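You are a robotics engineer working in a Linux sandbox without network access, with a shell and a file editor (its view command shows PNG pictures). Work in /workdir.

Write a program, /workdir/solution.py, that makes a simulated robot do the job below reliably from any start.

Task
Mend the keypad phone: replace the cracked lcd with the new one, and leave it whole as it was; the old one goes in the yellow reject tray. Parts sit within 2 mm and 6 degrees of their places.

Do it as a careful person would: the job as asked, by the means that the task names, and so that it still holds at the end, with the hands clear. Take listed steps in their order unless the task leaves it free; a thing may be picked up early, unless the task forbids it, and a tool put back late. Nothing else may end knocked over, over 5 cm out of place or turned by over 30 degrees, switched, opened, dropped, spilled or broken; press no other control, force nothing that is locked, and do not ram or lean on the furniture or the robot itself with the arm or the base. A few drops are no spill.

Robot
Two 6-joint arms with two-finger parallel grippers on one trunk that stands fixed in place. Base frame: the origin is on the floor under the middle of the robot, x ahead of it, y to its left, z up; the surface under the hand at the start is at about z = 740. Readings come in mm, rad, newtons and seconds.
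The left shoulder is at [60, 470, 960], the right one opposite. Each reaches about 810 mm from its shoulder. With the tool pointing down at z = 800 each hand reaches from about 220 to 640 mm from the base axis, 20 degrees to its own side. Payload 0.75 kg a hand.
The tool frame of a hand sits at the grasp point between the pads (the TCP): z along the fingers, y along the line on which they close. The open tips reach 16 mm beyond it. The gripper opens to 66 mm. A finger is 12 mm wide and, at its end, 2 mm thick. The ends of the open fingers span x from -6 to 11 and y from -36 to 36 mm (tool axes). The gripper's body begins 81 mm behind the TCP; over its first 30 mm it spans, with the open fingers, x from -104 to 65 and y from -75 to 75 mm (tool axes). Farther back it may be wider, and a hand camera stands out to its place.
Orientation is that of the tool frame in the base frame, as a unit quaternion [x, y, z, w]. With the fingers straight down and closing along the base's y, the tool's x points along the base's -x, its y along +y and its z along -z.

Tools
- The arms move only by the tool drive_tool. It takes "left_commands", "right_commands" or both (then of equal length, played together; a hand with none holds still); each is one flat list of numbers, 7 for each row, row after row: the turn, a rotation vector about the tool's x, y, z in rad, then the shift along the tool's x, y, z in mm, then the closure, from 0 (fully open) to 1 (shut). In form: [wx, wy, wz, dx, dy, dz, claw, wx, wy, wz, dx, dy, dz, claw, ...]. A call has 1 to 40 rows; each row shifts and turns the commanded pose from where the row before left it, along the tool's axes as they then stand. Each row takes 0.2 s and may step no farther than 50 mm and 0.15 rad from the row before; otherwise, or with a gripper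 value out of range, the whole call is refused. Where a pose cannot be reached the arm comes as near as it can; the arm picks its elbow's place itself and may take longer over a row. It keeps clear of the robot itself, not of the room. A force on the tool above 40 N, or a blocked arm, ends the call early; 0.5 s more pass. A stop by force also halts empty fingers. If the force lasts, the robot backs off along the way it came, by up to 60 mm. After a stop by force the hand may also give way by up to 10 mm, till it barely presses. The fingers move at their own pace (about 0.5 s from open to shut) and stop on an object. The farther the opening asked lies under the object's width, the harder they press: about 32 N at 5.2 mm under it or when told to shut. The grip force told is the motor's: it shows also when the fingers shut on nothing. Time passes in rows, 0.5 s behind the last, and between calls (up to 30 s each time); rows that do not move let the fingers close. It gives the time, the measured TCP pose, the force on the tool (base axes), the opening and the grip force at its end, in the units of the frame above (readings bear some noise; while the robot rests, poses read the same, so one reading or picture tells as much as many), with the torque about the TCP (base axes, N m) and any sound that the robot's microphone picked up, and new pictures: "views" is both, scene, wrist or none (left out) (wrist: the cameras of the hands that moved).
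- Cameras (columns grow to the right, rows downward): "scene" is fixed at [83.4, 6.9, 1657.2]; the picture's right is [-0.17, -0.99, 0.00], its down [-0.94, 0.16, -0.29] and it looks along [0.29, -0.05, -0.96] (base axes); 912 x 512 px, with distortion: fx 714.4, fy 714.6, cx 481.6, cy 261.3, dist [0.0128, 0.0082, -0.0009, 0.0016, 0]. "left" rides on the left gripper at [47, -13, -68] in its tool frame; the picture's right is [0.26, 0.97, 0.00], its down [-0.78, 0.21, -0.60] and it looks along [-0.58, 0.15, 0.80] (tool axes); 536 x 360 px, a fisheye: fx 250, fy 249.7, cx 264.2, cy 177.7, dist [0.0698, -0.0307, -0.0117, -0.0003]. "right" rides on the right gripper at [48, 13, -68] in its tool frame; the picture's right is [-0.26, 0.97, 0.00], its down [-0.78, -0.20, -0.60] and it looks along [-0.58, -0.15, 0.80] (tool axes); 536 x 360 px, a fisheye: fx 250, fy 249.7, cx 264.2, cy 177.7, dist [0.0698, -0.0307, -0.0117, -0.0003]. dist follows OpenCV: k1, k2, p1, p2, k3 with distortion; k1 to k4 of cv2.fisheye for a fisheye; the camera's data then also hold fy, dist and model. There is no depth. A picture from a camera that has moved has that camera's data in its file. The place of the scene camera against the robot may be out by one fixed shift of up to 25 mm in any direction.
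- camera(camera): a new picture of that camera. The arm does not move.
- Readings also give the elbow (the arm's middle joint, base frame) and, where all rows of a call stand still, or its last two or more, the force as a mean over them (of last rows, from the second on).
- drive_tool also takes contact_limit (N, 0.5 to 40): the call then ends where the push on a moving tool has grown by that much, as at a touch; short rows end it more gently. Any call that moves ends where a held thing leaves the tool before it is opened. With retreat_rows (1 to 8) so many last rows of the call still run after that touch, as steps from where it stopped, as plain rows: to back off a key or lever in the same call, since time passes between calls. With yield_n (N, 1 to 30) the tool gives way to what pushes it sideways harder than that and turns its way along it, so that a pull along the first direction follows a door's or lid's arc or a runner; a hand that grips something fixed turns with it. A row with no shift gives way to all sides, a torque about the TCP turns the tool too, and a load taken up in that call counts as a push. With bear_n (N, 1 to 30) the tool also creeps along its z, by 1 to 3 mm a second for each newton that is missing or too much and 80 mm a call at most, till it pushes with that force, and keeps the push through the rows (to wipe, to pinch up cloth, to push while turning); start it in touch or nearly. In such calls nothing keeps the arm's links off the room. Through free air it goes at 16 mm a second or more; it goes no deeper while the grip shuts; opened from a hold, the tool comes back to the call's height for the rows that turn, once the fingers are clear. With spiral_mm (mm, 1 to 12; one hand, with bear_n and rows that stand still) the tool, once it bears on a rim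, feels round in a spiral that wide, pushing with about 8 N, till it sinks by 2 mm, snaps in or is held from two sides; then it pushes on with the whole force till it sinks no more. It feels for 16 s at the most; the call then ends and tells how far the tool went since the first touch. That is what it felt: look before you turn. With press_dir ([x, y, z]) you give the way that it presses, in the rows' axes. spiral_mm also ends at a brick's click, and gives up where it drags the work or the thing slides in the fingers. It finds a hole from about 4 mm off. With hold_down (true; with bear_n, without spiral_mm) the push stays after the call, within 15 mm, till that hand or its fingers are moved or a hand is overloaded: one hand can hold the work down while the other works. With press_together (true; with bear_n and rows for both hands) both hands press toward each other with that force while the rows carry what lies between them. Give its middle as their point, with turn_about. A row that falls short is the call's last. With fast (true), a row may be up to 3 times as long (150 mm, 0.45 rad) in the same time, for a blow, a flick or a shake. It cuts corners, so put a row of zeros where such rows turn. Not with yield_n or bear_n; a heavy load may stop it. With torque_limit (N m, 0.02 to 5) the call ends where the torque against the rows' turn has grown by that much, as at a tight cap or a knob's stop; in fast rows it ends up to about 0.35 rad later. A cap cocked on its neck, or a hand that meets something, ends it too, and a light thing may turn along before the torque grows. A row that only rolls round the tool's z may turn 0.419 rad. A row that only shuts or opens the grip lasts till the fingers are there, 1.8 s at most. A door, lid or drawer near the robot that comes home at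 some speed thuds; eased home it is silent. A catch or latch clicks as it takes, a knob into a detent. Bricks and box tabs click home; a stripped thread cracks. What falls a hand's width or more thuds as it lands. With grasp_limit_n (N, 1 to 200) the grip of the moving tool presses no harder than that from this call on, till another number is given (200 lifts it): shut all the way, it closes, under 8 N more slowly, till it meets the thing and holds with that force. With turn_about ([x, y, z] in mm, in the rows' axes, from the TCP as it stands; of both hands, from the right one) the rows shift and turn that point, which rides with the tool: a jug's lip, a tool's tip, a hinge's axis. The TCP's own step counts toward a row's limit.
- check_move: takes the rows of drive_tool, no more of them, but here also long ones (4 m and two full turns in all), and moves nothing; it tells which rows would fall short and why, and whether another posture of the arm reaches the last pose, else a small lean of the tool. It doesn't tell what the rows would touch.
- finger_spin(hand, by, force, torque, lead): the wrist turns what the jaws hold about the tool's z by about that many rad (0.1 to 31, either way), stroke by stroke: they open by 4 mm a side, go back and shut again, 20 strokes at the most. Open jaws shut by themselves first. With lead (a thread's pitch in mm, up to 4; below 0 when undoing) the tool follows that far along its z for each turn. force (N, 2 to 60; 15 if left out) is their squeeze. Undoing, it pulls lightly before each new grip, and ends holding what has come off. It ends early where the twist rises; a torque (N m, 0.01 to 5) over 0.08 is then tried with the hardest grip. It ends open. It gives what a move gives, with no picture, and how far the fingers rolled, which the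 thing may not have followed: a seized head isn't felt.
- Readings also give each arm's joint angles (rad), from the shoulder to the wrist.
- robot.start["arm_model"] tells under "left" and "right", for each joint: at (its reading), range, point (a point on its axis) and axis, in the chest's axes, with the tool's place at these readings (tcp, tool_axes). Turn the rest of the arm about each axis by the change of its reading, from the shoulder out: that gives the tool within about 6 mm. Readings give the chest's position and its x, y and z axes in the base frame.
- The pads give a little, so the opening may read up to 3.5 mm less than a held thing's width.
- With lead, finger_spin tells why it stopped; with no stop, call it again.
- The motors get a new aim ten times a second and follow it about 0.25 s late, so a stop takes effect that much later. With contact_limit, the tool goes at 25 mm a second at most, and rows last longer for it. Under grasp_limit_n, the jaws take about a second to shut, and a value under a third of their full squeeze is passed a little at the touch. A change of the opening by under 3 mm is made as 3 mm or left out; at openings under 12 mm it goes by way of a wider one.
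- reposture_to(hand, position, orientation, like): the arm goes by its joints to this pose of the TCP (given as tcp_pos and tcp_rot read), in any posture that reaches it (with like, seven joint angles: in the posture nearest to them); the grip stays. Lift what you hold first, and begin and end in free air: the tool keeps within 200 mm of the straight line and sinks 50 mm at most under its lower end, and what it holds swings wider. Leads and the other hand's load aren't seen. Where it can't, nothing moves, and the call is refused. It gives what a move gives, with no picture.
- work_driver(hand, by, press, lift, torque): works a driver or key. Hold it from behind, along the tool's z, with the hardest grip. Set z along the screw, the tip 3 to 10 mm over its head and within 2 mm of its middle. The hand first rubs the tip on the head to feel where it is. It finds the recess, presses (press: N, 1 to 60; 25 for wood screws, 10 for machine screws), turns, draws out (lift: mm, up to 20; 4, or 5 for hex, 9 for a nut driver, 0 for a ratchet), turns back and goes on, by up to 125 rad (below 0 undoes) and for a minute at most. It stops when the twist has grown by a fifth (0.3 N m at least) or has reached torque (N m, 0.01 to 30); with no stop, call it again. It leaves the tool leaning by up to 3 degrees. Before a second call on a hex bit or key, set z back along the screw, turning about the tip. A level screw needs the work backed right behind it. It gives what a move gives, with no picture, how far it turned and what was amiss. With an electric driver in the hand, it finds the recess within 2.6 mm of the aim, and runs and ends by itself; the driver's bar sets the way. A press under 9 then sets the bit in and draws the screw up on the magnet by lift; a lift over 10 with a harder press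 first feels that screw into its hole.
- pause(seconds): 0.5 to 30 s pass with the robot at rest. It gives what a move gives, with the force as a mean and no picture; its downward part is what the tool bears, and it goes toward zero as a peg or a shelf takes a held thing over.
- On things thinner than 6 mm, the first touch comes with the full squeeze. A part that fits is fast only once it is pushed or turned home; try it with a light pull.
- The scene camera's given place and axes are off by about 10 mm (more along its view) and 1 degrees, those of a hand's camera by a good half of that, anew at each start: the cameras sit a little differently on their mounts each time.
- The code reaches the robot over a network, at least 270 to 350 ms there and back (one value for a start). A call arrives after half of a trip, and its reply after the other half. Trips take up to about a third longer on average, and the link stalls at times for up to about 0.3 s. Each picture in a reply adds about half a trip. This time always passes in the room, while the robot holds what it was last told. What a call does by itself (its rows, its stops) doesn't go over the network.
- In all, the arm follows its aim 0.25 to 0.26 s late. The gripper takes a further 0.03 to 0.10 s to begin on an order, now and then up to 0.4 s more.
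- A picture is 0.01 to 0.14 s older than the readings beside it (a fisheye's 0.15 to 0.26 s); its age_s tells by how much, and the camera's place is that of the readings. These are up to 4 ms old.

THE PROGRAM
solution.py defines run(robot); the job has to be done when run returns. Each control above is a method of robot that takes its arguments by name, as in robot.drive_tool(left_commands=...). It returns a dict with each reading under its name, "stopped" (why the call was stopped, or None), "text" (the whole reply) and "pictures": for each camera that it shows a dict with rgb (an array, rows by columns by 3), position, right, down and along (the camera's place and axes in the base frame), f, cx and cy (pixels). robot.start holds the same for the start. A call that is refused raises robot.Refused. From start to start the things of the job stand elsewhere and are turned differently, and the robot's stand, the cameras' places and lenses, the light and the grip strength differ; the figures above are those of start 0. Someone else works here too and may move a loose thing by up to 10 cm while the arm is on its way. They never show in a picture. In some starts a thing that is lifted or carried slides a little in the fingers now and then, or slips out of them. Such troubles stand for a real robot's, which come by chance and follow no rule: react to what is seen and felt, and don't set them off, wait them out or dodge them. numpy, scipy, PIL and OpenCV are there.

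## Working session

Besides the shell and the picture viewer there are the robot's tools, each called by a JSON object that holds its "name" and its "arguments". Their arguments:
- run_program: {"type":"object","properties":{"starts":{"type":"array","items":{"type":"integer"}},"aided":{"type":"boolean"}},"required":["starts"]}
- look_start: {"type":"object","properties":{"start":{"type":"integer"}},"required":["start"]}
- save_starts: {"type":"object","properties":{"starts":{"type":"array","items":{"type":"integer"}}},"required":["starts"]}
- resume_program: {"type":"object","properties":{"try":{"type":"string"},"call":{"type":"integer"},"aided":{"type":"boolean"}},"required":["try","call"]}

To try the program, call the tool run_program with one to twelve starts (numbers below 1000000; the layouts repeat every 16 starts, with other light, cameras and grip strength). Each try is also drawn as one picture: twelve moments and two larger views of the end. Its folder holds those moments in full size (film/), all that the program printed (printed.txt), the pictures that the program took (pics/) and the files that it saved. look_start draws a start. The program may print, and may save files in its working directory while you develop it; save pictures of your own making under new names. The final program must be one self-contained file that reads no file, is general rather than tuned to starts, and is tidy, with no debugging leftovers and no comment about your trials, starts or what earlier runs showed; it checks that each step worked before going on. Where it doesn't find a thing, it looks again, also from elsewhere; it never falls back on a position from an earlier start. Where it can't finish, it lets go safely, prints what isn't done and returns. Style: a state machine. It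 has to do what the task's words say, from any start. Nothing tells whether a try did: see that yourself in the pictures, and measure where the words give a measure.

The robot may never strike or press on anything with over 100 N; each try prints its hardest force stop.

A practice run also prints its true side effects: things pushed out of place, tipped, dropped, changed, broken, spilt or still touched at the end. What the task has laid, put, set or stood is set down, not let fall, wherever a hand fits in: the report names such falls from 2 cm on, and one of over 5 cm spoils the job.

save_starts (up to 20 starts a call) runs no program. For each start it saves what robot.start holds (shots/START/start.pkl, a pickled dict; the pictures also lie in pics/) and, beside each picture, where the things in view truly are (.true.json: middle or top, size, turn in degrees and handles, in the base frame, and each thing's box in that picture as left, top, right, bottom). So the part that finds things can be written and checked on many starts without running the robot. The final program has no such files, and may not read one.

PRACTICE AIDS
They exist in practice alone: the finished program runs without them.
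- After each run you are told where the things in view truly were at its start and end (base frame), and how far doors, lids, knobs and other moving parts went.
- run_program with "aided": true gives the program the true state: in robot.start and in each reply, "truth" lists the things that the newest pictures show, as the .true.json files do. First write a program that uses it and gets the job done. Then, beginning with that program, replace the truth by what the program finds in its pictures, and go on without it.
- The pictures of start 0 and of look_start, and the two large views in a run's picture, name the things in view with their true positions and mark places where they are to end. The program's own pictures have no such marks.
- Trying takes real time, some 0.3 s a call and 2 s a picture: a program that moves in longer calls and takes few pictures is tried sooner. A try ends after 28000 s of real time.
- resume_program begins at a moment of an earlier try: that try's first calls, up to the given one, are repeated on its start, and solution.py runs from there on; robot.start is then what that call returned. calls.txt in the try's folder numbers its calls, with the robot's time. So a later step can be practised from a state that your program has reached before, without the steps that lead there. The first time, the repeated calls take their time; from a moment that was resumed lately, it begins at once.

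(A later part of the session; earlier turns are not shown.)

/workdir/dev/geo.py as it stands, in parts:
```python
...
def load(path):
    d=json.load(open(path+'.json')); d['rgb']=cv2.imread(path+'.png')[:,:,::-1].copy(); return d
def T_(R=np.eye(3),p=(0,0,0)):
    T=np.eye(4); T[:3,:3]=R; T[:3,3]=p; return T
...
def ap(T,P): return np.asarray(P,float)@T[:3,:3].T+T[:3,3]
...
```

```bash
cd /workdir/dev; python3 t4.py ../runs/005_start9
```

```text
[-0.   -0.    0.   -0.82  3.43 -8.58]
down100 rd-cmd   3.7  -1.4   3.5 |  -0.1  -0.4   0.3  tr-rd  -0.3  -0.1   1.6 |  -0.7   1.0   2.3
wait    rd-cmd   3.4  -1.1   3.0 |  -0.1  -0.4   0.3  tr-rd  -0.4  -0.2   1.5 |  -0.7   1.1   2.3
wait4s  rd-cmd   2.5  -0.5   1.8 |   0.0  -0.2   0.3  tr-rd  -0.3  -0.2   1.5 |  -0.7   1.0   2.2
x3      rd-cmd  -0.9   0.0   0.5 |   0.2  -0.1  -0.2  tr-rd  -0.2  -0.2   1.5 |  -0.7   1.0   2.4
x6      rd-cmd  -1.4  -0.4   0.3 |   0.3   0.0  -0.0  tr-rd  -0.3  -0.2   1.3 |  -0.7   0.9   2.3
x12     rd-cmd  -1.1  -0.5   0.2 |   0.3   0.0  -0.0  tr-rd  -0.4  -0.1   1.5 |  -0.7   1.0   2.3
x9      rd-cmd   2.2  -0.8   0.1 |   0.2   0.0  -0.0  tr-rd  -0.5   0.0   1.5 |  -0.6   0.8   2.3
x6      rd-cmd   2.7  -0.1  -2.1 |   0.4   0.1   0.2  tr-rd  -0.4  -0.2   1.4 |  -0.7   0.9   2.2
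x0      rd-cmd   1.0   1.9  -8.6 |   1.1   0.6  -0.0  tr-rd  -0.3  -0.3   1.6 |  -0.7   1.1   2.4
x-3     rd-cmd   1.2   1.5  -9.8 |   1.1   0.7  -0.0  tr-rd  -0.2  -0.3   1.5 |  -0.6   1.0   2.4
x-6     rd-cmd   1.2   1.5  -9.7 |   1.2   0.7  -0.0  tr-rd  -0.1  -0.3   1.5 |  -0.7   1.1   2.4
x0      rd-cmd  -2.8   1.7  -8.2 |   1.1   0.7  -0.0  tr-rd  -0.1  -0.1   1.5 |  -0.6   1.1   2.3
y3      rd-cmd  -1.2  -0.6  -7.9 |   1.1   0.6  -0.0  tr-rd  -0.3  -0.2   1.5 |  -0.7   0.9   2.3
y6      rd-cmd  -1.3   0.1  -9.8 |   1.1   0.7  -0.0  tr-rd  -0.1  -0.2   1.6 |  -0.6   1.2   2.3
y12     rd-cmd  -1.3  -0.1  -9.6 |   1.1   0.7  -0.1  tr-rd  -0.4  -0.5   1.4 |  -0.6   0.8   2.4
y9      rd-cmd  -1.2   2.9  -9.3 |   1.1   0.7  -0.1  tr-rd  -0.3  -0.4   1.3 |  -0.7   1.0   2.4
y6      rd-cmd   0.1   3.9  -6.7 |   1.0   0.6   0.2  tr-rd  -0.3  -0.0   1.7 |  -0.6   1.0   2.3
y0      rd-cmd   0.9   2.8  -0.4 |   0.4   0.2  -0.0  tr-rd  -0.3  -0.2   1.5 |  -0.6   1.0   2.4
y-3     rd-cmd   1.4   2.0   1.0 |   0.3   0.0   0.1  tr-rd  -0.2  -0.2   1.4 |  -0.7   1.1   2.3
y-6     rd-cmd   1.2   1.8   0.9 |   0.3   0.0   0.1  tr-rd  -0.3  -0.2   1.4 |  -0.8   1.0   2.3
y0      rd-cmd   0.5  -3.3  -0.9 |   0.2   0.1  -0.0  tr-rd  -0.2  -0.3   1.6 |  -0.5   1.1   2.3
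z3      rd-cmd   0.2  -2.8  -4.0 |   0.4   0.2  -0.0  tr-rd  -0.3  -0.2   1.5 |  -0.7   0.9   2.3
z6      rd-cmd  -0.6  -1.2  -7.5 |   0.7   0.4  -0.0  tr-rd  -0.2  -0.2   1.5 |  -0.7   1.1   2.3
z12     rd-cmd  -1.9   0.8 -11.2 |   1.1   0.8  -0.0  tr-rd  -0.3  -0.3   1.4 |  -0.6   1.1   2.3
z9      rd-cmd  -1.7   0.7  -7.9 |   1.1   0.6  -0.0  tr-rd  -0.4  -0.2   1.5 |  -0.7   1.0   2.3
z6      rd-cmd  -0.8  -0.5  -4.9 |   0.7   0.4  -0.0  tr-rd  -0.3  -0.2   1.5 |  -0.7   0.9   2.3
z0      rd-cmd   1.0  -2.4   0.8 |   0.1  -0.1  -0.0  tr-rd  -0.3  -0.2   1.7 |  -0.6   1.0   2.3
z-3     rd-cmd   1.5  -2.9   3.4 |   0.0  -0.2  -0.0  tr-rd  -0.2  -0.2   1.8 |  -0.7   1.0   2.3
z-6     rd-cmd   1.7  -3.1   5.5 |  -0.2  -0.3  -0.0  tr-rd  -0.2  -0.2   1.6 |  -0.7   1.0   2.3
z0      rd-cmd   0.7  -1.8  -0.8 |   0.2   0.0  -0.0  tr-rd  -0.3  -0.2   1.5 |  -0.7   1.0   2.3
rx2     rd-cmd   0.9   2.2   0.9 |   0.3  -0.0   0.2  tr-rd  -0.5  -0.3   1.5 |  -0.7   0.8   2.2
rx5     rd-cmd   0.7   2.2   0.7 |  -0.1  -0.0   0.2  tr-rd  -0.5  -0.2   1.5 |  -0.7   0.8   2.2
rx3     rd-cmd   0.1  -1.1  -2.5 |   0.6  -0.2  -0.0  tr-rd  -0.3  -0.2   1.5 |  -0.7   0.9   2.3
rx0     rd-cmd  -0.4   0.4  -9.8 |   1.1   0.4  -0.1  tr-rd  -0.4   0.1   1.6 |  -0.7   1.0   2.3
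rx-3    rd-cmd  -0.7   0.0  -9.2 |   1.2   0.6  -0.2  tr-rd  -0.2  -0.0   1.7 |  -0.7   1.2   2.4
rx0     rd-cmd  -0.3   2.3  -2.3 |   0.5   0.3   0.2  tr-rd  -0.2  -0.2   1.5 |  -0.6   1.0   2.4
ry2     rd-cmd  -1.3   0.7   0.6 |   0.2   0.0  -0.2  tr-rd  -0.4  -0.3   1.6 |  -0.6   1.0   2.3
ry5     rd-cmd  -1.6   0.4   0.6 |   0.2  -0.2  -0.1  tr-rd  -0.4  -0.3   1.7 |  -0.6   1.0   2.3
ry3     rd-cmd   1.4   0.6  -2.4 |   0.4   0.2  -0.0  tr-rd  -0.5  -0.4   1.7 |  -0.6   1.0   2.3
ry0     rd-cmd  -0.7   1.2  -9.0 |   0.8   0.6   0.2  tr-rd  -0.2  -0.2   1.6 |  -0.6   1.2   2.3
ry-3    rd-cmd  -0.1   1.6  -9.5 |   0.8   0.7   0.1  tr-rd  -0.2  -0.1   1.4 |  -0.7   1.1   2.4
ry0     rd-cmd  -2.0   1.5  -3.9 |   0.4   0.2  -0.0  tr-rd  -0.2  -0.1   1.4 |  -0.6   1.1   2.3
rz2     rd-cmd  -1.2   1.0  -2.0 |   0.5   0.2  -0.2  tr-rd  -0.6   0.0   1.4 |  -0.6   1.1   2.3
rz5     rd-cmd  -0.7   0.3  -1.3 |   0.4   0.1  -0.1  tr-rd  -0.3  -0.2   1.3 |  -0.8   0.9   2.3
rz3     rd-cmd  -0.9   0.6  -1.3 |   0.5   0.2   0.3  tr-rd  -0.3  -0.2   1.4 |  -0.7   0.9   2.3
rz0     rd-cmd  -0.8   0.5  -0.8 |   0.5   0.3  -0.0  tr-rd  -0.2  -0.1   1.6 |  -0.6   1.1   2.3
rz-3    rd-cmd   0.4  -1.0  -0.7 |   0.1  -0.1   0.0  tr-rd   0.0  -0.2   1.4 |  -0.7   1.0   2.3
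rz0     rd-cmd   0.4  -0.9  -0.9 |   0.1  -0.1  -0.3  tr-rd   0.0  -0.2   1.5 |  -0.7   1.1   2.4
claw    rd-cmd   0.4  -0.7  -1.0 |   0.1  -0.1  -0.1  tr-rd   0.0  -0.3   1.6 |  -0.6   1.1   2.3
```

```bash
cd /workdir/dev; cat > t5.py <<'E'
from geo import *
rows=pickle.load(open('../runs/005_start9/rows.pkl','rb'))
am=pickle.load(open('../shots/9/start.pkl','rb'))['arm_model']['left']
J6=[0,1,3,4,5,6]
def fk(q):
    T=np.eye(4); ax=[];pt=[]
    for j in J6:
        a=np.array(am['axis'][j]);a/=np.linalg.norm(a);p=np.array(am['point'][j])+[0,0,960]
        ax.append(T[:3,:3]@a);pt.append(ap(T,p))
        R=Rot.from_rotvec(a*(q[j]-am['at'][j])).as_matrix(); T=T@T_(R,p-R@p)
    tcp=ap(T,np.array(am['tcp'])+[0,0,960])
    return tcp,np.array([np.r_[a,np.cross(a,tcp-p)] for a,p in zip(ax,pt)]).T
prev=None
f=lambda v:' '.join(f'{a:6.1f}' for a in v)
for tag,pc,Rc,rd,tr,q,F in rows[:40]:
    tcp,J=fk(q); e=np.linalg.solve(J,np.r_[Rot.from_matrix(rd[:3,:3]@Rc.T).as_rotvec(),rd[:3,3]-pc])
    d=np.zeros(6) if prev is None else np.linalg.solve(J,np.r_[Rot.from_matrix(rd[:3,:3]@prev[:3,:3].T).as_rotvec(),rd[:3,3]-prev[:3,3]])
    prev=rd
    print(f'{tag:7}',f(e*1000),'| moved',f(d*1000),'|',F)
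print(tcp-rd[:3,3]); print(J)
E
python3 t5.py
```

```text
down100   -2.1    1.1  -15.5   -5.2    8.7    6.1 | moved    0.0    0.0    0.0    0.0    0.0    0.0 | [1.2, -1.0, 2.3]
wait      -2.0    0.7  -12.7   -5.2    6.4    6.2 | moved    0.1   -0.4    2.7   -0.0   -2.3    0.1 | [1.6, -0.8, 2.0]
wait4s    -2.3    1.9  -10.4   -2.5    6.7    4.5 | moved   -0.3    1.2    2.3    2.7    0.3   -1.7 | [0.3, 0.1, 1.7]
x3         2.9   -1.2    0.4   -4.4    3.2    2.3 | moved    0.6    2.8   -0.3   -1.9    1.6   -6.9 | [-4.3, 5.3, 0.8]
x6         4.2    0.3   -1.7   -4.2    5.7    6.2 | moved   -3.4    7.4  -13.2    0.2    7.8   -0.7 | [-4.8, 6.2, 2.1]
x12        3.8    1.2   -3.1   -4.2    6.1    5.8 | moved   -9.4   13.1  -24.6   -0.0   11.4   -9.5 | [-6.0, 7.6, 0.3]
x9        -1.5    7.5  -14.5   -2.1    9.2   -0.6 | moved   -0.8    0.2    0.1    2.1   -2.4   -1.8 | [2.3, -2.9, 1.0]
x6        -2.6   13.1  -16.8   -4.0   10.0    2.2 | moved    3.6   -0.3    9.0   -1.9   -4.5    7.3 | [4.3, -4.5, 0.5]
x0        -2.3   25.2  -14.6   -5.0    9.8    0.3 | moved    9.6    0.6   24.2   -0.8  -10.7    7.3 | [6.9, -6.8, -2.6]
x-3       -3.0   29.8  -18.6   -2.4   11.1   -1.8 | moved    4.0   -1.2    7.0    2.6   -4.0    2.7 | [6.3, -7.4, -2.3]
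x-6       -2.3   30.9  -20.9   -4.4   14.5   -0.1 | moved    5.4   -4.5    8.3   -1.9   -1.6    6.4 | [7.2, -7.4, -3.0]
x0         3.0   18.8   -3.7   -2.3    7.2    4.1 | moved   -4.1   -0.6   -4.7    2.0    3.1   -5.1 | [-1.6, 3.1, -1.9]
y3         4.4   25.4  -17.5   -4.8   12.6    6.8 | moved   -2.5   -0.2   -0.9   -2.6   -0.8   -1.2 | [4.6, -5.8, -1.3]
y6         2.8   28.2  -15.2   -2.5    9.3    4.1 | moved   -5.6   -4.0   15.1    2.3   -9.3   -6.8 | [6.8, -7.2, -2.3]
y12        3.2   28.2  -15.8   -2.7    9.8    3.2 | moved   -7.8  -13.1   24.2   -0.2  -11.2   -9.1 | [6.0, -6.7, -2.1]
y9        -1.0   21.3   -3.7   -2.8    4.6   -1.0 | moved   -0.2   -0.4   -0.5   -0.0    0.9   -0.2 | [1.2, -1.7, -2.4]
y6        -4.4   15.6   -3.1   -2.9    7.8   -0.0 | moved    0.7    1.1  -12.2   -0.1    9.2    5.0 | [-1.8, 3.0, -1.6]
y0        -4.5    0.9   -0.2   -1.6    7.4   -3.8 | moved    7.7   -0.5  -23.4    1.2   11.8    4.2 | [-4.7, 5.3, 1.0]
y-3       -3.3   -1.0   -1.9   -4.2    7.2    0.2 | moved    5.1    5.0  -14.9   -2.6    6.1    7.8 | [-4.9, 6.7, 1.0]
y-6       -2.7   -0.8   -2.0   -4.1    7.1    0.7 | moved    4.4    7.3  -13.4    0.0    6.1    4.4 | [-5.4, 6.8, 1.0]
y0         4.2   12.7  -20.6   -1.8   12.1    5.0 | moved   -0.9   -0.5    7.8    2.3   -7.5   -3.4 | [3.3, -3.4, 0.0]
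z3         3.8   18.7  -20.1   -1.4    9.6    4.5 | moved   -0.3    0.8   -1.2    0.4    4.3   -0.5 | [3.6, -4.3, -1.3]
z6         3.6   23.3  -15.2   -3.1    6.2    5.1 | moved   -0.2   -0.6    3.2   -1.7    3.6    0.6 | [5.2, -6.9, -3.0]
z12        2.7   28.5  -10.6   -2.0    6.3    3.6 | moved   -0.9   -5.0    0.8    1.0   14.1   -1.5 | [3.3, -5.0, -3.0]
z9         3.4   22.4  -11.6   -4.5   11.7    5.5 | moved    0.7   -1.0    0.7   -2.4   -1.5    1.9 | [2.9, -4.6, -2.8]
z6         3.0   16.7  -12.7   -3.1   10.3    4.5 | moved   -0.4   -0.4    0.7    1.4   -8.4   -1.1 | [1.8, -2.9, -0.2]
z0         2.4    6.2  -14.8   -2.3    8.8    3.5 | moved   -0.6   -0.1    1.4    0.9  -15.4   -1.0 | [1.5, -2.2, 1.3]
z-3        2.3    2.7  -18.1   -2.5   13.6    3.5 | moved   -0.1    1.6   -1.5   -0.2   -2.1    0.1 | [1.4, -2.3, 1.9]
z-6        2.4   -2.5  -16.3   -2.9   13.0    3.8 | moved    0.1    0.0    3.4   -0.4   -7.4    0.3 | [1.4, -1.5, 2.4]
z0         2.0    8.2  -12.4   -2.1    6.4    3.0 | moved   -0.4    0.4    0.4    0.8    7.1   -0.8 | [2.5, -2.7, -0.2]
rx2       -3.0   -2.7    1.7   -3.4    4.5    1.3 | moved    4.0    5.8  -16.4  -25.7   39.3   18.4 | [-5.3, 6.6, -0.3]
rx5       -4.5   -6.3    9.1    1.3   -4.9   -0.6 | moved   11.6   23.1  -40.3  -28.9   53.7   24.0 | [-5.4, 6.9, 0.3]
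rx3        4.6   10.9  -10.8   -9.0    6.1    8.6 | moved    0.3   -0.3   11.6   12.7  -31.0   -8.9 | [4.1, -4.6, -0.2]
rx0        2.7   27.0  -13.4   -7.3    5.0    5.0 | moved  -15.7   -7.8   42.8   40.5  -62.4  -37.1 | [6.1, -7.8, -3.0]
rx-3       3.3   28.8  -19.3   -6.7   13.8    4.1 | moved  -13.6  -20.3   37.7   43.7  -51.0  -39.4 | [7.0, -7.5, -3.2]
rx0       -2.1    4.3    0.8   -1.3    5.0    1.4 | moved    8.5   -0.6  -25.3  -34.2   52.6   31.2 | [-3.3, 3.4, -0.4]
ry2        2.1   -3.0    3.5   -2.8    3.0    0.6 | moved   -6.5    6.9  -23.4   27.9   33.2  -25.1 | [-6.0, 6.8, 0.8]
ry5        4.1   -4.9    6.8   -6.0   -1.6    5.3 | moved  -13.5   21.1  -37.0   37.4   49.5  -27.1 | [-5.8, 6.1, 0.9]
ry3       -1.9   10.0   -9.8   -3.1    6.9   -0.3 | moved    4.5    0.1   10.1  -25.1  -27.3   17.0 | [4.3, -4.5, -0.9]
ry0       -0.3   22.9   -8.6   -0.5    3.8    2.8 | moved   17.9   -7.3   39.3  -43.4  -54.8   42.7 | [7.4, -8.2, -2.5]
[ 0.07  0.64 -0.31]
[[   0.      0.76    0.76   -0.55    0.76    0.01]
 [   0.      0.65    0.65    0.65    0.65   -0.02]
 [  -1.      0.     -0.      0.52    0.      1.  ]
 [-373.16 -102.85 -228.67 -132.41 -128.91    0.08]
 [-315.37  121.66  270.51 -111.96  152.5    -0.01]
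 [  -0.   -488.57 -252.87    0.04    4.27   -0.  ]]
```

```bash
mkdir -p /workdir/src; cd /workdir/src; cat > a_geo.py <<'E'
import cv2
import numpy as np
from scipy.spatial.transform import Rotation

# ---------------------------------------------------------------- rigid poses

UP = np.array([0.0, 0.0, 1.0])


def pose(rot=None, pos=(0.0, 0.0, 0.0)):
    out = np.eye(4)
    if rot is not None:
        out[:3, :3] = rot
    out[:3, 3] = pos
    return out


def shift(x=0.0, y=0.0, z=0.0):
    return pose(pos=(x, y, z))


def turn(axis, degrees):
    return pose(Rotation.from_euler(axis, degrees, degrees=True).as_matrix())


def inverse(t):
    return pose(t[:3, :3].T, -t[:3, :3].T @ t[:3, 3])


def apply(t, points):
    return np.asarray(points, float) @ t[:3, :3].T + t[:3, 3]


def from_twist(v):
    """The pose with rotation vector v[:3] and position v[3:]."""
    return pose(Rotation.from_rotvec(v[:3]).as_matrix(), v[3:])


def to_twist(t):
    return np.r_[Rotation.from_matrix(t[:3, :3]).as_rotvec(), t[:3, 3]]


def gap(goal, now):
    """Turn and shift from one pose to another, in base axes."""
    return np.r_[Rotation.from_matrix(goal[:3, :3] @ now[:3, :3].T).as_rotvec(),
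                 goal[:3, 3] - now[:3, 3]]


def moved(t, v):
    """A pose after a turn about its own origin and a shift, in base axes."""
    return pose(Rotation.from_rotvec(v[:3]).as_matrix() @ t[:3, :3], t[:3, 3] + v[3:])


def raised(t, height):
    return shift(z=height) @ t


def yaw_of(t):
    return np.degrees(np.arctan2(t[1, 0], t[0, 0]))


def lean_of(t):
    """Degrees between a pose's z and the z of the frame it is given in."""
    return np.degrees(np.arccos(np.clip(t[2, 2], -1.0, 1.0)))


def lying(x, y, z, yaw):
    return shift(x, y, z) @ turn('z', yaw)


def wrapped(degrees):
    return (degrees + 180.0) % 360.0 - 180.0


def unit(v):
    return v / (np.linalg.norm(v, axis=-1, keepdims=True) + 1e-12)


E
cat > b_pic.py <<'E'
# ------------------------------------------------------------------- pictures

class Picture:
    """A picture with its lens, and the camera's pose in the base frame."""

    def __init__(self, data, camera=None):
        self.rgb = cv2.GaussianBlur(np.asarray(data['rgb'], np.float32), (0, 0), 0.6)
        self.focal = np.array([data['f'], data.get('fy', data['f'])], float)
        self.centre = np.array([data['cx'], data['cy']], float)
        self.dist = np.r_[np.asarray(data.get('dist', []), float), np.zeros(5)]
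        self.fisheye = data.get('model') == 'fisheye'
        if camera is None:
            u, _, v = np.linalg.svd(np.array([data['right'], data['down'], data['along']], float).T)
            camera = pose(u @ v, data['position'])
        self.camera = camera
        height, width = self.rgb.shape[:2]
        self.clear = np.zeros((height, width), np.uint8)
        self.clear[3:-3, 3:-3] = 1
        if self.fisheye:
            v, u = np.ogrid[:height, :width]
            self.clear[np.hypot(u - self.centre[0], v - self.centre[1]) > 1.02 * self.focal[0]] = 0

    def pixels(self, points):
        """Pixels of points given in the camera's frame."""
        p, k = np.asarray(points, float), self.dist
        if self.fisheye:
            r = np.hypot(p[..., 0], p[..., 1]) + 1e-9
            t = np.minimum(np.arctan2(r, p[..., 2]), 1.35)
            t2 = t * t
            xy = p[..., :2] * (t * (1 + t2 * (k[0] + t2 * (k[1] + t2 * (k[2] + t2 * k[3])))) / r)[..., None]
        else:
            depth = np.maximum(p[..., 2], 1.0)
            a, b = np.clip(p[..., 0] / depth, -2, 2), np.clip(p[..., 1] / depth, -2, 2)
            r2 = a * a + b * b
            s = 1 + r2 * (k[0] + r2 * (k[1] + r2 * k[4]))
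            xy = np.stack([a * s + 2 * k[2] * a * b + k[3] * (r2 + 2 * a * a),
                           b * s + k[2] * (r2 + 2 * b * b) + 2 * k[3] * a * b], -1)
        return xy * self.focal + self.centre

    def project(self, points):
        """Pixels of points given in the base frame."""
        return self.pixels(apply(inverse(self.camera), points))

    def hide(self, points, margin=3):
        """Mark the convex hull of these base-frame points as hiding what lies behind."""
        points = np.asarray(points, float)
        between = [(1 - a) * points[:, None] + a * points[None] for a in (0.0, 0.25, 0.5)]
        hull = cv2.convexHull(np.round(self.project(np.reshape(between, (-1, 3)))).astype(np.int32))
        cv2.fillConvexPoly(self.clear, hull, 0)
        cv2.polylines(self.clear, [hull], True, 0, 2 * margin + 1)

    def is_clear(self, uv):
        height, width = self.clear.shape
        u = np.clip(np.round(uv[..., 0]).astype(int), 0, width - 1)
        v = np.clip(np.round(uv[..., 1]).astype(int), 0, height - 1)
        return self.clear[v, u] > 0


def sample(image, uv):
    """Bilinear samples of an image at an array of pixels of any shape."""
    flat = uv.reshape(-1, 2).astype(np.float32)
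    count = len(flat)
    flat = np.vstack([flat, np.zeros((-count % 512, 2), np.float32)]).reshape(-1, 512, 2)
    out = cv2.remap(image, flat[..., 0], flat[..., 1], cv2.INTER_LINEAR, borderMode=cv2.BORDER_REPLICATE)
    return out.reshape((-1,) + image.shape[2:])[:count].reshape(uv.shape[:-1] + image.shape[2:])


def find_edges(image, uv, normal, tint, reach):
    """Along each normal: the offset and height of the steepest fall of the tinted value."""
    steps = np.arange(-reach - 1.5, reach + 1.51, 0.5)
    side = normal[:, ::-1] * [1, -1]
    line = uv[:, None] + steps[None, :, None] * normal[:, None]
    colours = sum(sample(image, line + a * side[:, None]) for a in (-1, 0, 1)) / 3
    profile = np.einsum('nkc,nc->nk', colours, tint)
    fall = (profile[:, :-4] - profile[:, 4:] + profile[:, 1:-3] - profile[:, 3:-1]) / 1.5
    steps = steps[2:-2]
    peak = np.zeros(fall.shape, bool)
    peak[:, 1:-1] = (fall[:, 1:-1] >= fall[:, :-2]) & (fall[:, 1:-1] >= fall[:, 2:])
    merit = np.where(peak, np.sqrt(np.maximum(fall, 0)) * np.exp(-0.5 * (steps / reach) ** 2), 0)
    at = np.clip(merit.argmax(1), 1, len(steps) - 2)
    rows = np.arange(len(uv))
    a, b, c = fall[rows, at - 1], fall[rows, at], fall[rows, at + 1]
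    offset = steps[at] + 0.5 * np.clip(0.5 * (a - c) / np.minimum(a - 2 * b + c, -1e-6), -1, 1)
    return offset, np.where(peak[rows, at], b, 0)


E
cat > c_fit.py <<'E'
# --------------------------------------------------------------- edge models

class Edges:
    """Points on a thing's edges, each with its direction, its outward side and the colour step there.

    drop is the height of a wall of the same colour under the edge: where the
    camera sees that wall, the step lies at the wall's foot.
    """

    FIELDS = ('point', 'along', 'out', 'tint', 'drop')

    def __init__(self, point, along, out, tint, drop):
        self.point, self.along, self.out, self.tint, self.drop = point, along, out, tint, drop

    def __add__(self, other):
        return Edges(*(np.concatenate([getattr(self, f), getattr(other, f)]) for f in self.FIELDS))

    def __len__(self):
        return len(self.point)

    def only(self, keep):
        return Edges(*(getattr(self, f)[keep] for f in self.FIELDS))

    def placed(self, t):
        rot = t[:3, :3].T
        return Edges(apply(t, self.point), self.along @ rot, self.out @ rot, self.tint, self.drop)

    def seen(self, picture, in_camera):
        """The visible edge points, their pixels and their outward normals in the picture."""
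        eye = inverse(in_camera)[:3, 3]
        facing = ((eye - self.point) * self.out).sum(1) > 0
        point = self.point - np.outer(facing * self.drop, UP)
        uv, ahead, outside = picture.pixels(apply(in_camera, np.array(
            [point, point + 0.3 * self.along, point + 0.3 * self.out])))
        normal = unit(ahead - uv)[:, ::-1] * [1, -1]
        return point, uv, normal * np.where(((outside - uv) * normal).sum(1) < 0, -1, 1)[:, None]


def segment(a, b, out, tint, drop=0.0, spacing=2.0):
    a, b = np.array(a, float), np.array(b, float)
    count = max(2, int(round(np.linalg.norm(b - a) / spacing)) + 1)
    rows = np.ones((count, 1))
    return Edges(np.linspace(a, b, count), rows * unit(b - a), rows * np.array(out, float),
                 rows * np.array(tint, float), np.full(count, float(drop)))


def rectangle(x0, x1, half, z, tint, drop=0.0, corner=1.5, hole=False, y=0.0, sides='xXyY', spacing=2.0):
    """The edges of a level rectangle whose inside (for a hole: outside) has the tint."""
    s = -1.0 if hole else 1.0
    y0, y1 = y - half, y + half
    lines = {'x': ((x0, y0 + corner, z), (x0, y1 - corner, z), (-s, 0, 0)),
             'X': ((x1, y0 + corner, z), (x1, y1 - corner, z), (s, 0, 0)),
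             'y': ((x0 + corner, y0, z), (x1 - corner, y0, z), (0, -s, 0)),
             'Y': ((x0 + corner, y1, z), (x1 - corner, y1, z), (0, s, 0))}
    parts = [segment(*lines[side], tint, drop, spacing) for side in sides]
    return sum(parts[1:], parts[0])


class Fit:
    """A fitted pose, the share of the clear edge points that agree, and their number."""

    def __init__(self, t, share, count, spread):
        self.pose, self.share, self.count, self.spread = t, share, count, spread


EDGE_MIN = 10.0


def refine(views, start, sigma, reaches=(6, 4, 2.5, 2), prior=None):
    """Fit one pose to the edges in (picture, edges) views.

    sigma holds the prior's spread: degrees about, and mm along, the thing's axes.
    """
    prior = start if prior is None else prior
    stiff = 1.0 / np.r_[np.radians(sigma[:3]), sigma[3:]]
    nudges = np.diag([1e-4] * 3 + [1e-2] * 3)
    nudged = [from_twist(v) for v in nudges]
    t = start
    for reach in reaches:
        found = []
        for picture, edges in views:
            to_camera = inverse(picture.camera)
            point, uv, normal = edges.seen(picture, to_camera @ t)
            offset, height = find_edges(picture.rgb, uv, normal, edges.tint, reach)
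            goal = uv + offset[:, None] * normal
            clear = picture.is_clear(uv) & picture.is_clear(goal)
            found.append((picture, to_camera, point[clear], goal[clear], normal[clear], height[clear]))
        height = np.concatenate([f[5] for f in found])
        trust = np.clip(height / (2.5 * EDGE_MIN), 0, 1) * (height > EDGE_MIN)

        def misses(at):
            return np.concatenate([((pic.pixels(apply(cam @ at, p)) - q) * n).sum(1)
                                   for pic, cam, p, q, n, _ in found])

        for scale in (0.6, 0.4, 0.25, 0.25):
            miss = misses(t)
            slope = np.array([misses(t @ n) - miss for n in nudged]).T / nudges.diagonal()
            weight = trust / (1 + (miss / (scale * reach)) ** 2) ** 2 / 0.6 ** 2
            normal_matrix = slope.T @ (slope * weight[:, None]) + np.diag(stiff ** 2)
            pull = slope.T @ (weight * miss) + stiff ** 2 * to_twist(inverse(prior) @ t)
            t = t @ from_twist(-np.linalg.solve(normal_matrix, pull))
    agree = (np.abs(misses(t)) < 0.8) & (height > EDGE_MIN)
    spread = np.sqrt(np.diag(np.linalg.inv(normal_matrix)))
    return Fit(t, agree.sum() / max(len(agree), 1), int(agree.sum()), np.r_[np.degrees(spread[:3]), spread[3:]])


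def best_guesses(picture, edges, guesses, keep=3, blur=1.5):
    """The poses, of many, at which the edges best meet the picture's colour steps."""
    image = cv2.GaussianBlur(picture.rgb, (0, 0), blur)
    edges = edges.only(slice(None, None, max(1, len(edges) // 90)))
    guesses = inverse(picture.camera) @ np.asarray(guesses)
    eye = inverse(guesses[len(guesses) // 2])[:3, 3]
    point = edges.point - np.outer((((eye - edges.point) * edges.out).sum(1) > 0) * edges.drop, UP)
    scores = []
    for chunk in np.array_split(guesses, 1 + len(guesses) // 1000):
        uv, outside = (picture.pixels(p @ chunk[:, :3, :3].transpose(0, 2, 1) + chunk[:, None, :3, 3])
                       for p in (point, point + 0.3 * edges.out))
        step = unit(outside - uv) * 1.3 * blur
        fall = ((sample(image, uv - step) - sample(image, uv + step)) * edges.tint).sum(-1)
        scores.append((np.tanh(fall / 30.0) * picture.is_clear(uv)).sum(1))
    best = []
    for i in np.argsort(-np.concatenate(scores))[:300]:
        if all(np.abs(apply(guesses[i], point) - apply(b, point)).max() > 3.0 for b in best):
            best.append(guesses[i])
            if len(best) == keep:
                break
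    return [picture.camera @ b for b in best]


def spread_around(t, xy, step, yaws=(0.0,), heights=(0.0,)):
    """A grid of poses round t, in its own axes."""
    line = np.arange(-np.ceil(xy / step), np.ceil(xy / step) + 0.5) * step
    grid = np.array(np.meshgrid(line, line, heights)).reshape(3, -1).T
    out = np.tile(np.array([turn('z', yaw) for yaw in yaws])[:, None], (1, len(grid), 1, 1))
    out[:, :, :3, 3] = grid
    return t @ out.reshape(-1, 4, 4)


def locate(picture, edges, guess, xy, yaw=4.0, height=0.0, sigma=(3, 3, 6, 10, 10, 6)):
    """Search round a guess for the thing, and fit it."""
    distance = np.linalg.norm(guess[:3, 3] - picture.camera[:3, 3])
    step = max(1.0, 3.0 * distance / picture.focal[0])
    size = np.linalg.norm(edges.point[:, :2], axis=1).max()
    yaws = np.linspace(-yaw, yaw, 1 + 2 * int(np.ceil(np.radians(yaw) * size / (1.5 * step))))
    heights = np.linspace(-height, height, 1 + 2 * int(np.ceil(height * size / distance / (1.5 * step))))
    starts = best_guesses(picture, edges, spread_around(guess, xy, step, yaws, heights))
    fits = [refine([(picture, edges)], s, np.array(sigma, float), prior=guess) for s in starts]
    return max(fits, key=lambda fit: fit.count)


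E
cat > d_models.py <<'E'
# ------------------------------------------------------- the phone and its parts

BRIGHT = np.array([0.33, 0.34, 0.33])
RED = np.array([1.0, -1.0, 0.0])

FASCIA_EDGES = (rectangle(-57.0, 57.0, 25.0, 0.0, RED, drop=6.2, corner=10.0)
                + rectangle(-46.5, -7.5, 18.2, 0.0, RED, drop=0.45, hole=True)
                + rectangle(3.65, 49.25, 18.2, 0.0, RED, drop=0.45, hole=True))


E
cat > e_hand.py <<'E'
# ------------------------------------------------------------------ the hands

FULL_OPENING = 66.0
TIP = np.array([3.6, 0.0, 16.0])          # middle of the fingers' ends, tool frame
JOINTS = [0, 1, 3, 4, 5, 6]
ROW_MM, ROW_RAD = 30.0, 0.12


def finger_edges(opening):
    """The outline of the two fingers' ends, as the hand's camera sees it (tool frame)."""
    parts = []
    for s in (-1.0, 1.0):
        y = s * opening / 2
        for a, b, out in (((8.91, y + s * 3.1, 13.83), (14.61, y + s * 14.8, -14.07), (1, s, 0)),
                          ((-2.0, y + s * 0.15, 13.83), (-11.92, y + s * 2.86, -14.07), (-1, -s, 0)),
                          ((6.53, y - s * 0.05, 15.94), (0.7, y - s * 0.05, 15.98), (0, -s, 0))):
            parts.append(segment(a, b, unit(np.array(out, float)), -BRIGHT, spacing=2.3 if out[0] else 1.0))
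    return sum(parts[1:], parts[0])


def finger_hulls(opening):
    """Convex pieces that cover the fingers (tool frame)."""
    tip = [(8.5, 0, 16), (8.5, 2.3, 16), (-1.3, 0, 16), (-1.3, 2.3, 16)]
    middle = [(17, 0, -25), (17, 19.5, -25), (-16, 3, -25), (-16, 19.5, -25)]
    knuckle = [(24, 0, -36), (24, 24, -36), (26, 0, -46), (26, 26, -46), (20, 0, -65), (20, 30, -65),
               (-28, 4, -60), (-28, 30, -60)]
    return [(np.array(piece, float) + (0, opening / 2, 0)) * (1, s, 1)
            for s in (-1, 1) for piece in (tip + middle, middle + knuckle)]


class Hand:
    """One arm: its readings, its commanded pose, and moves that allow for the joints' friction."""

    def __init__(self, robot, side):
        self.robot, self.side = robot, side
        self.model = robot.start['arm_model'][side]
        self.chest = pose(np.array(robot.start['chest axes'], float).T, robot.start['chest position'])
        self.take(robot.start)
        self.command = self.pose.copy()
        self.claw = 1.0 - min(self.opening / FULL_OPENING, 1.0)
        self.mount = inverse(self.pose) @ Picture(robot.start['pictures'][side]).camera
        # How far each joint's command has to lead it to move it down or up (rad).
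        self.lead = np.array([[-3, -22, -2, 0, -6, -3], [3, 0, 14, 3, -3, 0]]) * 1e-3

    def take(self, reply):
        key = self.side + '_'
        self.reply = reply
        self.pose = pose(Rotation.from_quat(reply[key + 'tcp_rot']).as_matrix(), reply[key + 'tcp_pos'])
        self.angles = np.array(reply[key + 'joint angles'], float)[JOINTS]
        self.opening = reply[key + 'opening']
        self.grip = reply[key + 'finger_force']
        self.wrench = np.r_[reply[key + 'ft_torque'], reply[key + 'contact_force']]

    def kinematics(self, angles):
        """The tool's pose and Jacobian at these joint angles."""
        t, axes, points = self.chest, [], []
        for j, angle in zip(JOINTS, angles):
            axis, point = unit(np.array(self.model['axis'][j], float)), np.array(self.model['point'][j], float)
            axes.append(t[:3, :3] @ axis)
            points.append(apply(t, point))
            rot = Rotation.from_rotvec(axis * (angle - self.model['at'][j])).as_matrix()
            t = t @ pose(rot, point - rot @ point)
        tool = t @ pose(Rotation.from_matrix(np.array(self.model['tool_axes'], float).T).as_matrix(),
                        self.model['tcp'])
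        return tool, np.vstack([np.transpose(axes), np.cross(axes, tool[:3, 3] - np.array(points)).T])

    def drive(self, goals, still=0, speed=ROW_MM, **options):
        """Lead the commanded pose through these poses, then stand for some rows."""
        rows, at = [], self.command
        for goal in goals:
            step = gap(goal, at)
            count = int(max(1, np.ceil(np.linalg.norm(step[3:]) / speed), np.ceil(np.linalg.norm(step[:3]) / ROW_RAD)))
            for _ in range(count):
                ahead = moved(at, step / count)
                rows.append(list(to_twist(inverse(at) @ ahead)) + [self.claw])
                at = ahead
        rows += [[0.0] * 6 + [self.claw]] * still
        for first in range(0, len(rows), 40):
            flat = [float(v) for row in rows[first:first + 40] for v in row]
            self.take(self.robot.drive_tool(**{self.side + '_commands': flat}, **options))
            if self.reply['stopped']:
                self.command = self.pose.copy()
                return False
        self.command = at
        return True

    def set_opening(self, width, **options):
        self.claw = float(np.clip(1.0 - width / FULL_OPENING, 0.0, 1.0))
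        return self.drive([], still=5, **options)

    def step_to(self, goal, learn=True, speed=10.0):
        """One short move, with each joint's command led by what its friction takes."""
        jacobian = self.kinematics(self.angles)[1]
        wanted = np.linalg.solve(jacobian, gap(goal, self.pose))
        worth = np.abs(wanted) * np.maximum(np.linalg.norm(jacobian[3:], axis=0), 60.0) > 0.12
        way = (wanted > 0).astype(int)
        lead = np.where(worth, self.lead[way, range(6)], self.lead.mean(0))
        done = self.drive([moved(self.pose, jacobian @ lead), moved(goal, jacobian @ lead)], still=1, speed=speed)
        if done and learn:
            now = np.linalg.solve(jacobian, gap(self.command, self.pose))
            self.lead[way[worth], np.nonzero(worth)[0]] = now[worth]
        return done

    def settle(self, goal, mm=0.35, degrees=0.4, tries=10):
        """Bring the read pose to the goal."""
        for _ in range(tries):
            miss = gap(goal, self.pose)
            if np.linalg.norm(miss[3:]) < mm and np.degrees(np.linalg.norm(miss[:3])) < degrees:
                return True
            self.step_to(goal)
        return False

    def relax(self):
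        """Put every joint's command in the middle of its friction band, so that nothing creeps."""
        jacobian = self.kinematics(self.angles)[1]
        self.drive([moved(self.pose, jacobian @ self.lead.mean(0))], still=1)

    def travel(self, *goals):
        jacobian = self.kinematics(self.angles)[1]
        return self.drive([moved(g, jacobian @ self.lead.mean(0)) for g in goals], still=2)

    def look(self):
        """A picture from the hand's camera, with the fingers masked."""
        self.take(self.robot.camera(camera=self.side))
        picture = Picture(self.reply['pictures'][self.side], self.pose @ self.mount)
        for hull in finger_hulls(self.opening):
            picture.hide(apply(self.pose, hull))
        return picture

    def calibrate(self):
        """Find how the camera sits on the hand, from the outline of the fingers."""
        views = []
        for width in (42.0, FULL_OPENING):
            self.set_opening(width)
            self.take(self.robot.camera(camera=self.side))
            views.append((Picture(self.reply['pictures'][self.side], np.eye(4)), finger_edges(self.opening)))
        fit = fit_mount(views, self.mount)
        self.mount = inverse(fit.pose)
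        return fit


def fit_mount(views, given):
    """The tool's pose in the camera's frame."""
    guess = inverse(given)
    starts = best_guesses(*views[-1], spread_around(np.eye(4), 12.0, 1.0, heights=np.arange(-16, 17, 4.0)) @ guess)
    fits = [refine(views, s, np.array([0.5, 0.5, 0.5, 20, 20, 20]), prior=guess) for s in starts]
    return max(fits, key=lambda fit: fit.count)


E
cat > ../dev/dbg.py <<'E'
import pickle as _pk
np.set_printoptions(precision=2, suppress=True, linewidth=200)
_LOG=open('log.txt','w'); _REC=[]
def log(*a): print(*a,file=_LOG); _LOG.flush()
def f1(v): return '['+' '.join(f'{a:.1f}' for a in v)+']'
def pp(t): return f1(t[:3,3])+f' yaw {yaw_of(t):.1f} rp '+f1(np.degrees([np.arcsin(t[2,1]),-np.arcsin(t[2,0])]))
def gg(a,b):
    g=gap(a,b); return f1(g[3:])+f1(np.degrees(g[:3]))
def truth(o,name):
    for t in o.get('truth',[]):
        if t['name']==name: return t
def tt(o,name):
    t=truth(o,name); return None if t is None else (t.get('centre'),t.get('yaw'),t.get('tilt'),t.get('foot_top_z'))
def extra(o):
    skip=('time','left_','right_','chest','left joints','right joints')
    return [l for l in o['text'].split('\n') if not l.startswith(skip)]
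def snap(h,tag):
    p=h.look(); o=h.reply
    _REC.append(dict(tag=tag,side=h.side,data=o['pictures'][h.side],pose=h.pose,mount=h.mount,opening=h.opening,truth=o.get('truth')))
    _pk.dump(_REC,open('rec.pkl','wb')); return p
def st(h,tag): log(tag,'t',h.reply['time'],'pos',f1(h.pose[:3,3]),'cmd-rd',gg(h.command,h.pose),'F',f1(h.wrench[3:]),'op',h.opening,h.grip,h.reply['stopped'] or '',extra(h.reply) or '')
DOWN=pose(np.diag([-1.,1.,-1.]))
E
cat > ../dev/e4.py <<'E'
def run(robot):
    L=Hand(robot,'left'); R=Hand(robot,'right')
    R.travel(shift(300,-300,1000)@DOWN)
    c=truth(robot.start,'fascia')['centre']; W=lying(c[0],c[1],774,-90)
    grasp=lambda x,z,tilt=0: shift(x,0,z)@DOWN@turn('y',tilt)@shift(*-TIP)
    L.travel(raised(W@grasp(0,0),150),raised(W@grasp(0,0),70))
    f=L.calibrate(); log('mount',f.share,f.count,f.spread,pp(L.mount))
    for hgt in (40,15):
        p=L.look(); f=locate(p,FASCIA_EDGES,W,14,height=8); W=f.pose; log('fascia',f.share,f.count,f.spread,pp(W))
        for i in range(8):
            L.step_to(raised(W@grasp(0,0),hgt)); log('  miss',gg(raised(W@grasp(0,0),hgt),L.pose),L.lead[0]*1e3,L.lead[1]*1e3)
        L.relax()
    p=snap(L,'hover'); f=locate(p,FASCIA_EDGES,W,4); W=f.pose; log('fascia',f.share,f.count,f.spread,pp(W))
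    L.set_opening(58)
    G=W@grasp(0,-6.5)
    for hgt in (12,6,3,0):
        L.step_to(raised(G,hgt)); log('  miss',gg(raised(G,hgt),L.pose))
    L.settle(G); L.relax(); st(L,'at grasp')
    p=snap(L,'at grasp'); f=locate(p,FASCIA_EDGES,W,4); log('fascia',f.share,f.count,f.spread,pp(f.pose),'in tool',pp(inverse(L.pose@inverse(grasp(0,0)))@f.pose))
    L.set_opening(0); st(L,'shut'); 
    p=snap(L,'shut'); f=locate(p,FASCIA_EDGES,W,4); log('fascia',f.share,f.count,f.spread,pp(f.pose),'in tool',pp(inverse(L.pose@inverse(grasp(0,0)))@f.pose))
    z0=L.pose[2,3]; G=L.pose.copy()
    for i in range(20):
        L.drive([raised(L.command,2.5)],still=1); st(L,'pull'); log('     ',tt(L.reply,'fascia'))
        if L.pose[2,3]>z0+12: break
    p=snap(L,'pulled'); f=locate(p,FASCIA_EDGES,L.pose@inverse(grasp(0,-6.5)),4); log('fascia',f.share,f.count,f.spread,pp(f.pose),'in tool',pp(inverse(L.pose@inverse(grasp(0,0)))@f.pose))
    L.travel(raised(G,50)); snap(L,'up')
    R.travel(shift(300,-200,900)@turn('z',90)@DOWN@turn('y',-30)); snap(R,'side')
    robot.camera(camera='scene')
E
cat > ../mk.sh <<'E'
#!/bin/bash
cd /workdir; cat src/[a-e]_*.py > dev/lib.py; cat dev/lib.py dev/dbg.py dev/$1 > solution.py; python3 -m py_compile solution.py
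E
chmod +x ../mk.sh; ../mk.sh e4.py
```

```text
(no output)
```

{"name": "run_program", "arguments": {"starts": [9], "aided": true}}

```text
start 9: the program crashed; ended at 11 s after 4 calls; force stops 0; side effects: none; picture: runs/006_start9/film.png
truly, at the start (base frame, mm): key mat middle [376.0, 53.0, 772.0], turned -90.0 degrees; keypad phone body middle [376.0, 80.0, 764.0], turned -90.0 degrees; new lcd middle [323.0, 258.0, 754.0], turned -74.0 degrees; fascia middle [376.0, 80.0, 770.0], turned -90.0 degrees; cracked lcd middle [376.0, 100.0, 770.0], turned -90.0 degrees; yellow reject tray top [342.0, -118.0, 744.0], turned -74.0 degrees; reject tray middle [342.0, -118.0, 751.0], turned -74.0 degrees; spares board middle [321.0, 265.0, 746.0], turned -74.0 degrees; keypad leaflet middle [676.0, -8.0, 873.0], turned -96.0 degrees; black test plug middle [395.0, -420.0, 745.0], turned -90.0 degrees
truly, at the end (base frame, mm): key mat middle [376.0, 53.0, 772.0], turned -90.0 degrees; keypad phone body middle [376.0, 80.0, 764.0], turned -90.0 degrees; new lcd middle [323.0, 258.0, 754.0], turned -74.0 degrees; fascia middle [376.0, 80.0, 770.0], turned -90.0 degrees; cracked lcd middle [376.0, 100.0, 770.0], turned -90.0 degrees; yellow reject tray top [342.0, -118.0, 744.0], turned -74.0 degrees; reject tray middle [342.0, -118.0, 751.0], turned -74.0 degrees; spares board middle [321.0, 265.0, 746.0], turned -74.0 degrees; black test plug middle [395.0, -420.0, 745.0], turned -90.0 degrees; keypad leaflet middle [676.0, -8.0, 873.0], turned -96.0 degrees; black test lead middle [268.0, -470.0, 742.0]; black test plug middle [395.0, -520.0, 745.0], turned -90.0 degrees; supply switch middle [536.0, -503.0, 817.0], slid to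 0.0 (shut 0.0, open 14.0)
truly, parts that move: supply switch slides from 0 (shut) to 14 (open) mm: 0 at the start, 0 to 0 on the way, 0 at the end
Traceback (most recent call last):
  File "solution.py", line 502, in run
    f=L.calibrate(); log('mount',f.share,f.count,f.spread,pp(L.mount))
  File "solution.py", line 459, in calibrate
    self.take(self.robot.camera(camera=self.side))
    ~~~~~~~~~^^^^^^^^^^^^^^^^^^^^^^^^^^^^^^^^^^^^^
  File "solution.py", line 372, in take
    self.pose = pose(Rotation.from_quat(reply[key + 'tcp_rot']).as_matrix(), reply[key + 'tcp_pos'])
                                        ~~~~~^^^^^^^^^^^^^^^^^
KeyError: 'left_tcp_rot'
```

```bash
cd /workdir; cat runs/006_start9/log.txt | cut -c1-220
```

```text
(no output)
```

```bash
cd /workdir; python3 - <<'E'
s=open('src/e_hand.py').read()
s=s.replace("""        self.take(self.robot.camera(camera=self.side))
        picture =""","""        self.drive([], still=1, views='wrist')
        picture =""")
s=s.replace("""            self.set_opening(width)
            self.take(self.robot.camera(camera=self.side))
""","""            self.set_opening(width)
            self.drive([], still=1, views='wrist')
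""")
open('src/e_hand.py','w').write(s)
E
./mk.sh e4.py
```

```text
(no output)
```

{"name": "run_program", "arguments": {"starts": [9], "aided": true}}

```text
start 9: the program ran to its end; ended at 93 s after 59 calls; force stops 0; side effects: kp fascia is still touched; picture: runs/007_start9/film.png
truly, at the start (base frame, mm): key mat middle [376.0, 53.0, 772.0], turned -90.0 degrees; keypad phone body middle [376.0, 80.0, 764.0], turned -90.0 degrees; new lcd middle [323.0, 258.0, 754.0], turned -74.0 degrees; fascia middle [376.0, 80.0, 770.0], turned -90.0 degrees; cracked lcd middle [376.0, 100.0, 770.0], turned -90.0 degrees; yellow reject tray top [342.0, -118.0, 744.0], turned -74.0 degrees; reject tray middle [342.0, -118.0, 751.0], turned -74.0 degrees; spares board middle [321.0, 265.0, 746.0], turned -74.0 degrees; keypad leaflet middle [676.0, -8.0, 873.0], turned -96.0 degrees; black test plug middle [395.0, -420.0, 745.0], turned -90.0 degrees
truly, at the end (base frame, mm): key mat middle [376.0, 54.0, 772.0], turned -90.0 degrees; keypad phone body middle [376.0, 80.0, 764.0], turned -90.0 degrees; new lcd middle [323.0, 258.0, 754.0], turned -74.0 degrees; fascia middle [373.0, 83.0, 813.0], turned -90.0 degrees; cracked lcd middle [376.0, 100.0, 770.0], turned -90.0 degrees; yellow reject tray top [342.0, -118.0, 744.0], turned -74.0 degrees; reject tray middle [342.0, -118.0, 751.0], turned -74.0 degrees; spares board middle [321.0, 265.0, 746.0], turned -74.0 degrees; black test plug middle [395.0, -420.0, 745.0], turned -90.0 degrees; keypad leaflet middle [676.0, -8.0, 873.0], turned -96.0 degrees; black test lead middle [268.0, -470.0, 742.0]; black test plug middle [395.0, -520.0, 745.0], turned -90.0 degrees; supply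 switch middle [536.0, -503.0, 817.0], slid to 0.0 (shut 0.0, open 14.0)
truly, parts that move: supply switch slides from 0 (shut) to 14 (open) mm: 0 at the start, 0 to 0 on the way, 0 at the end
```

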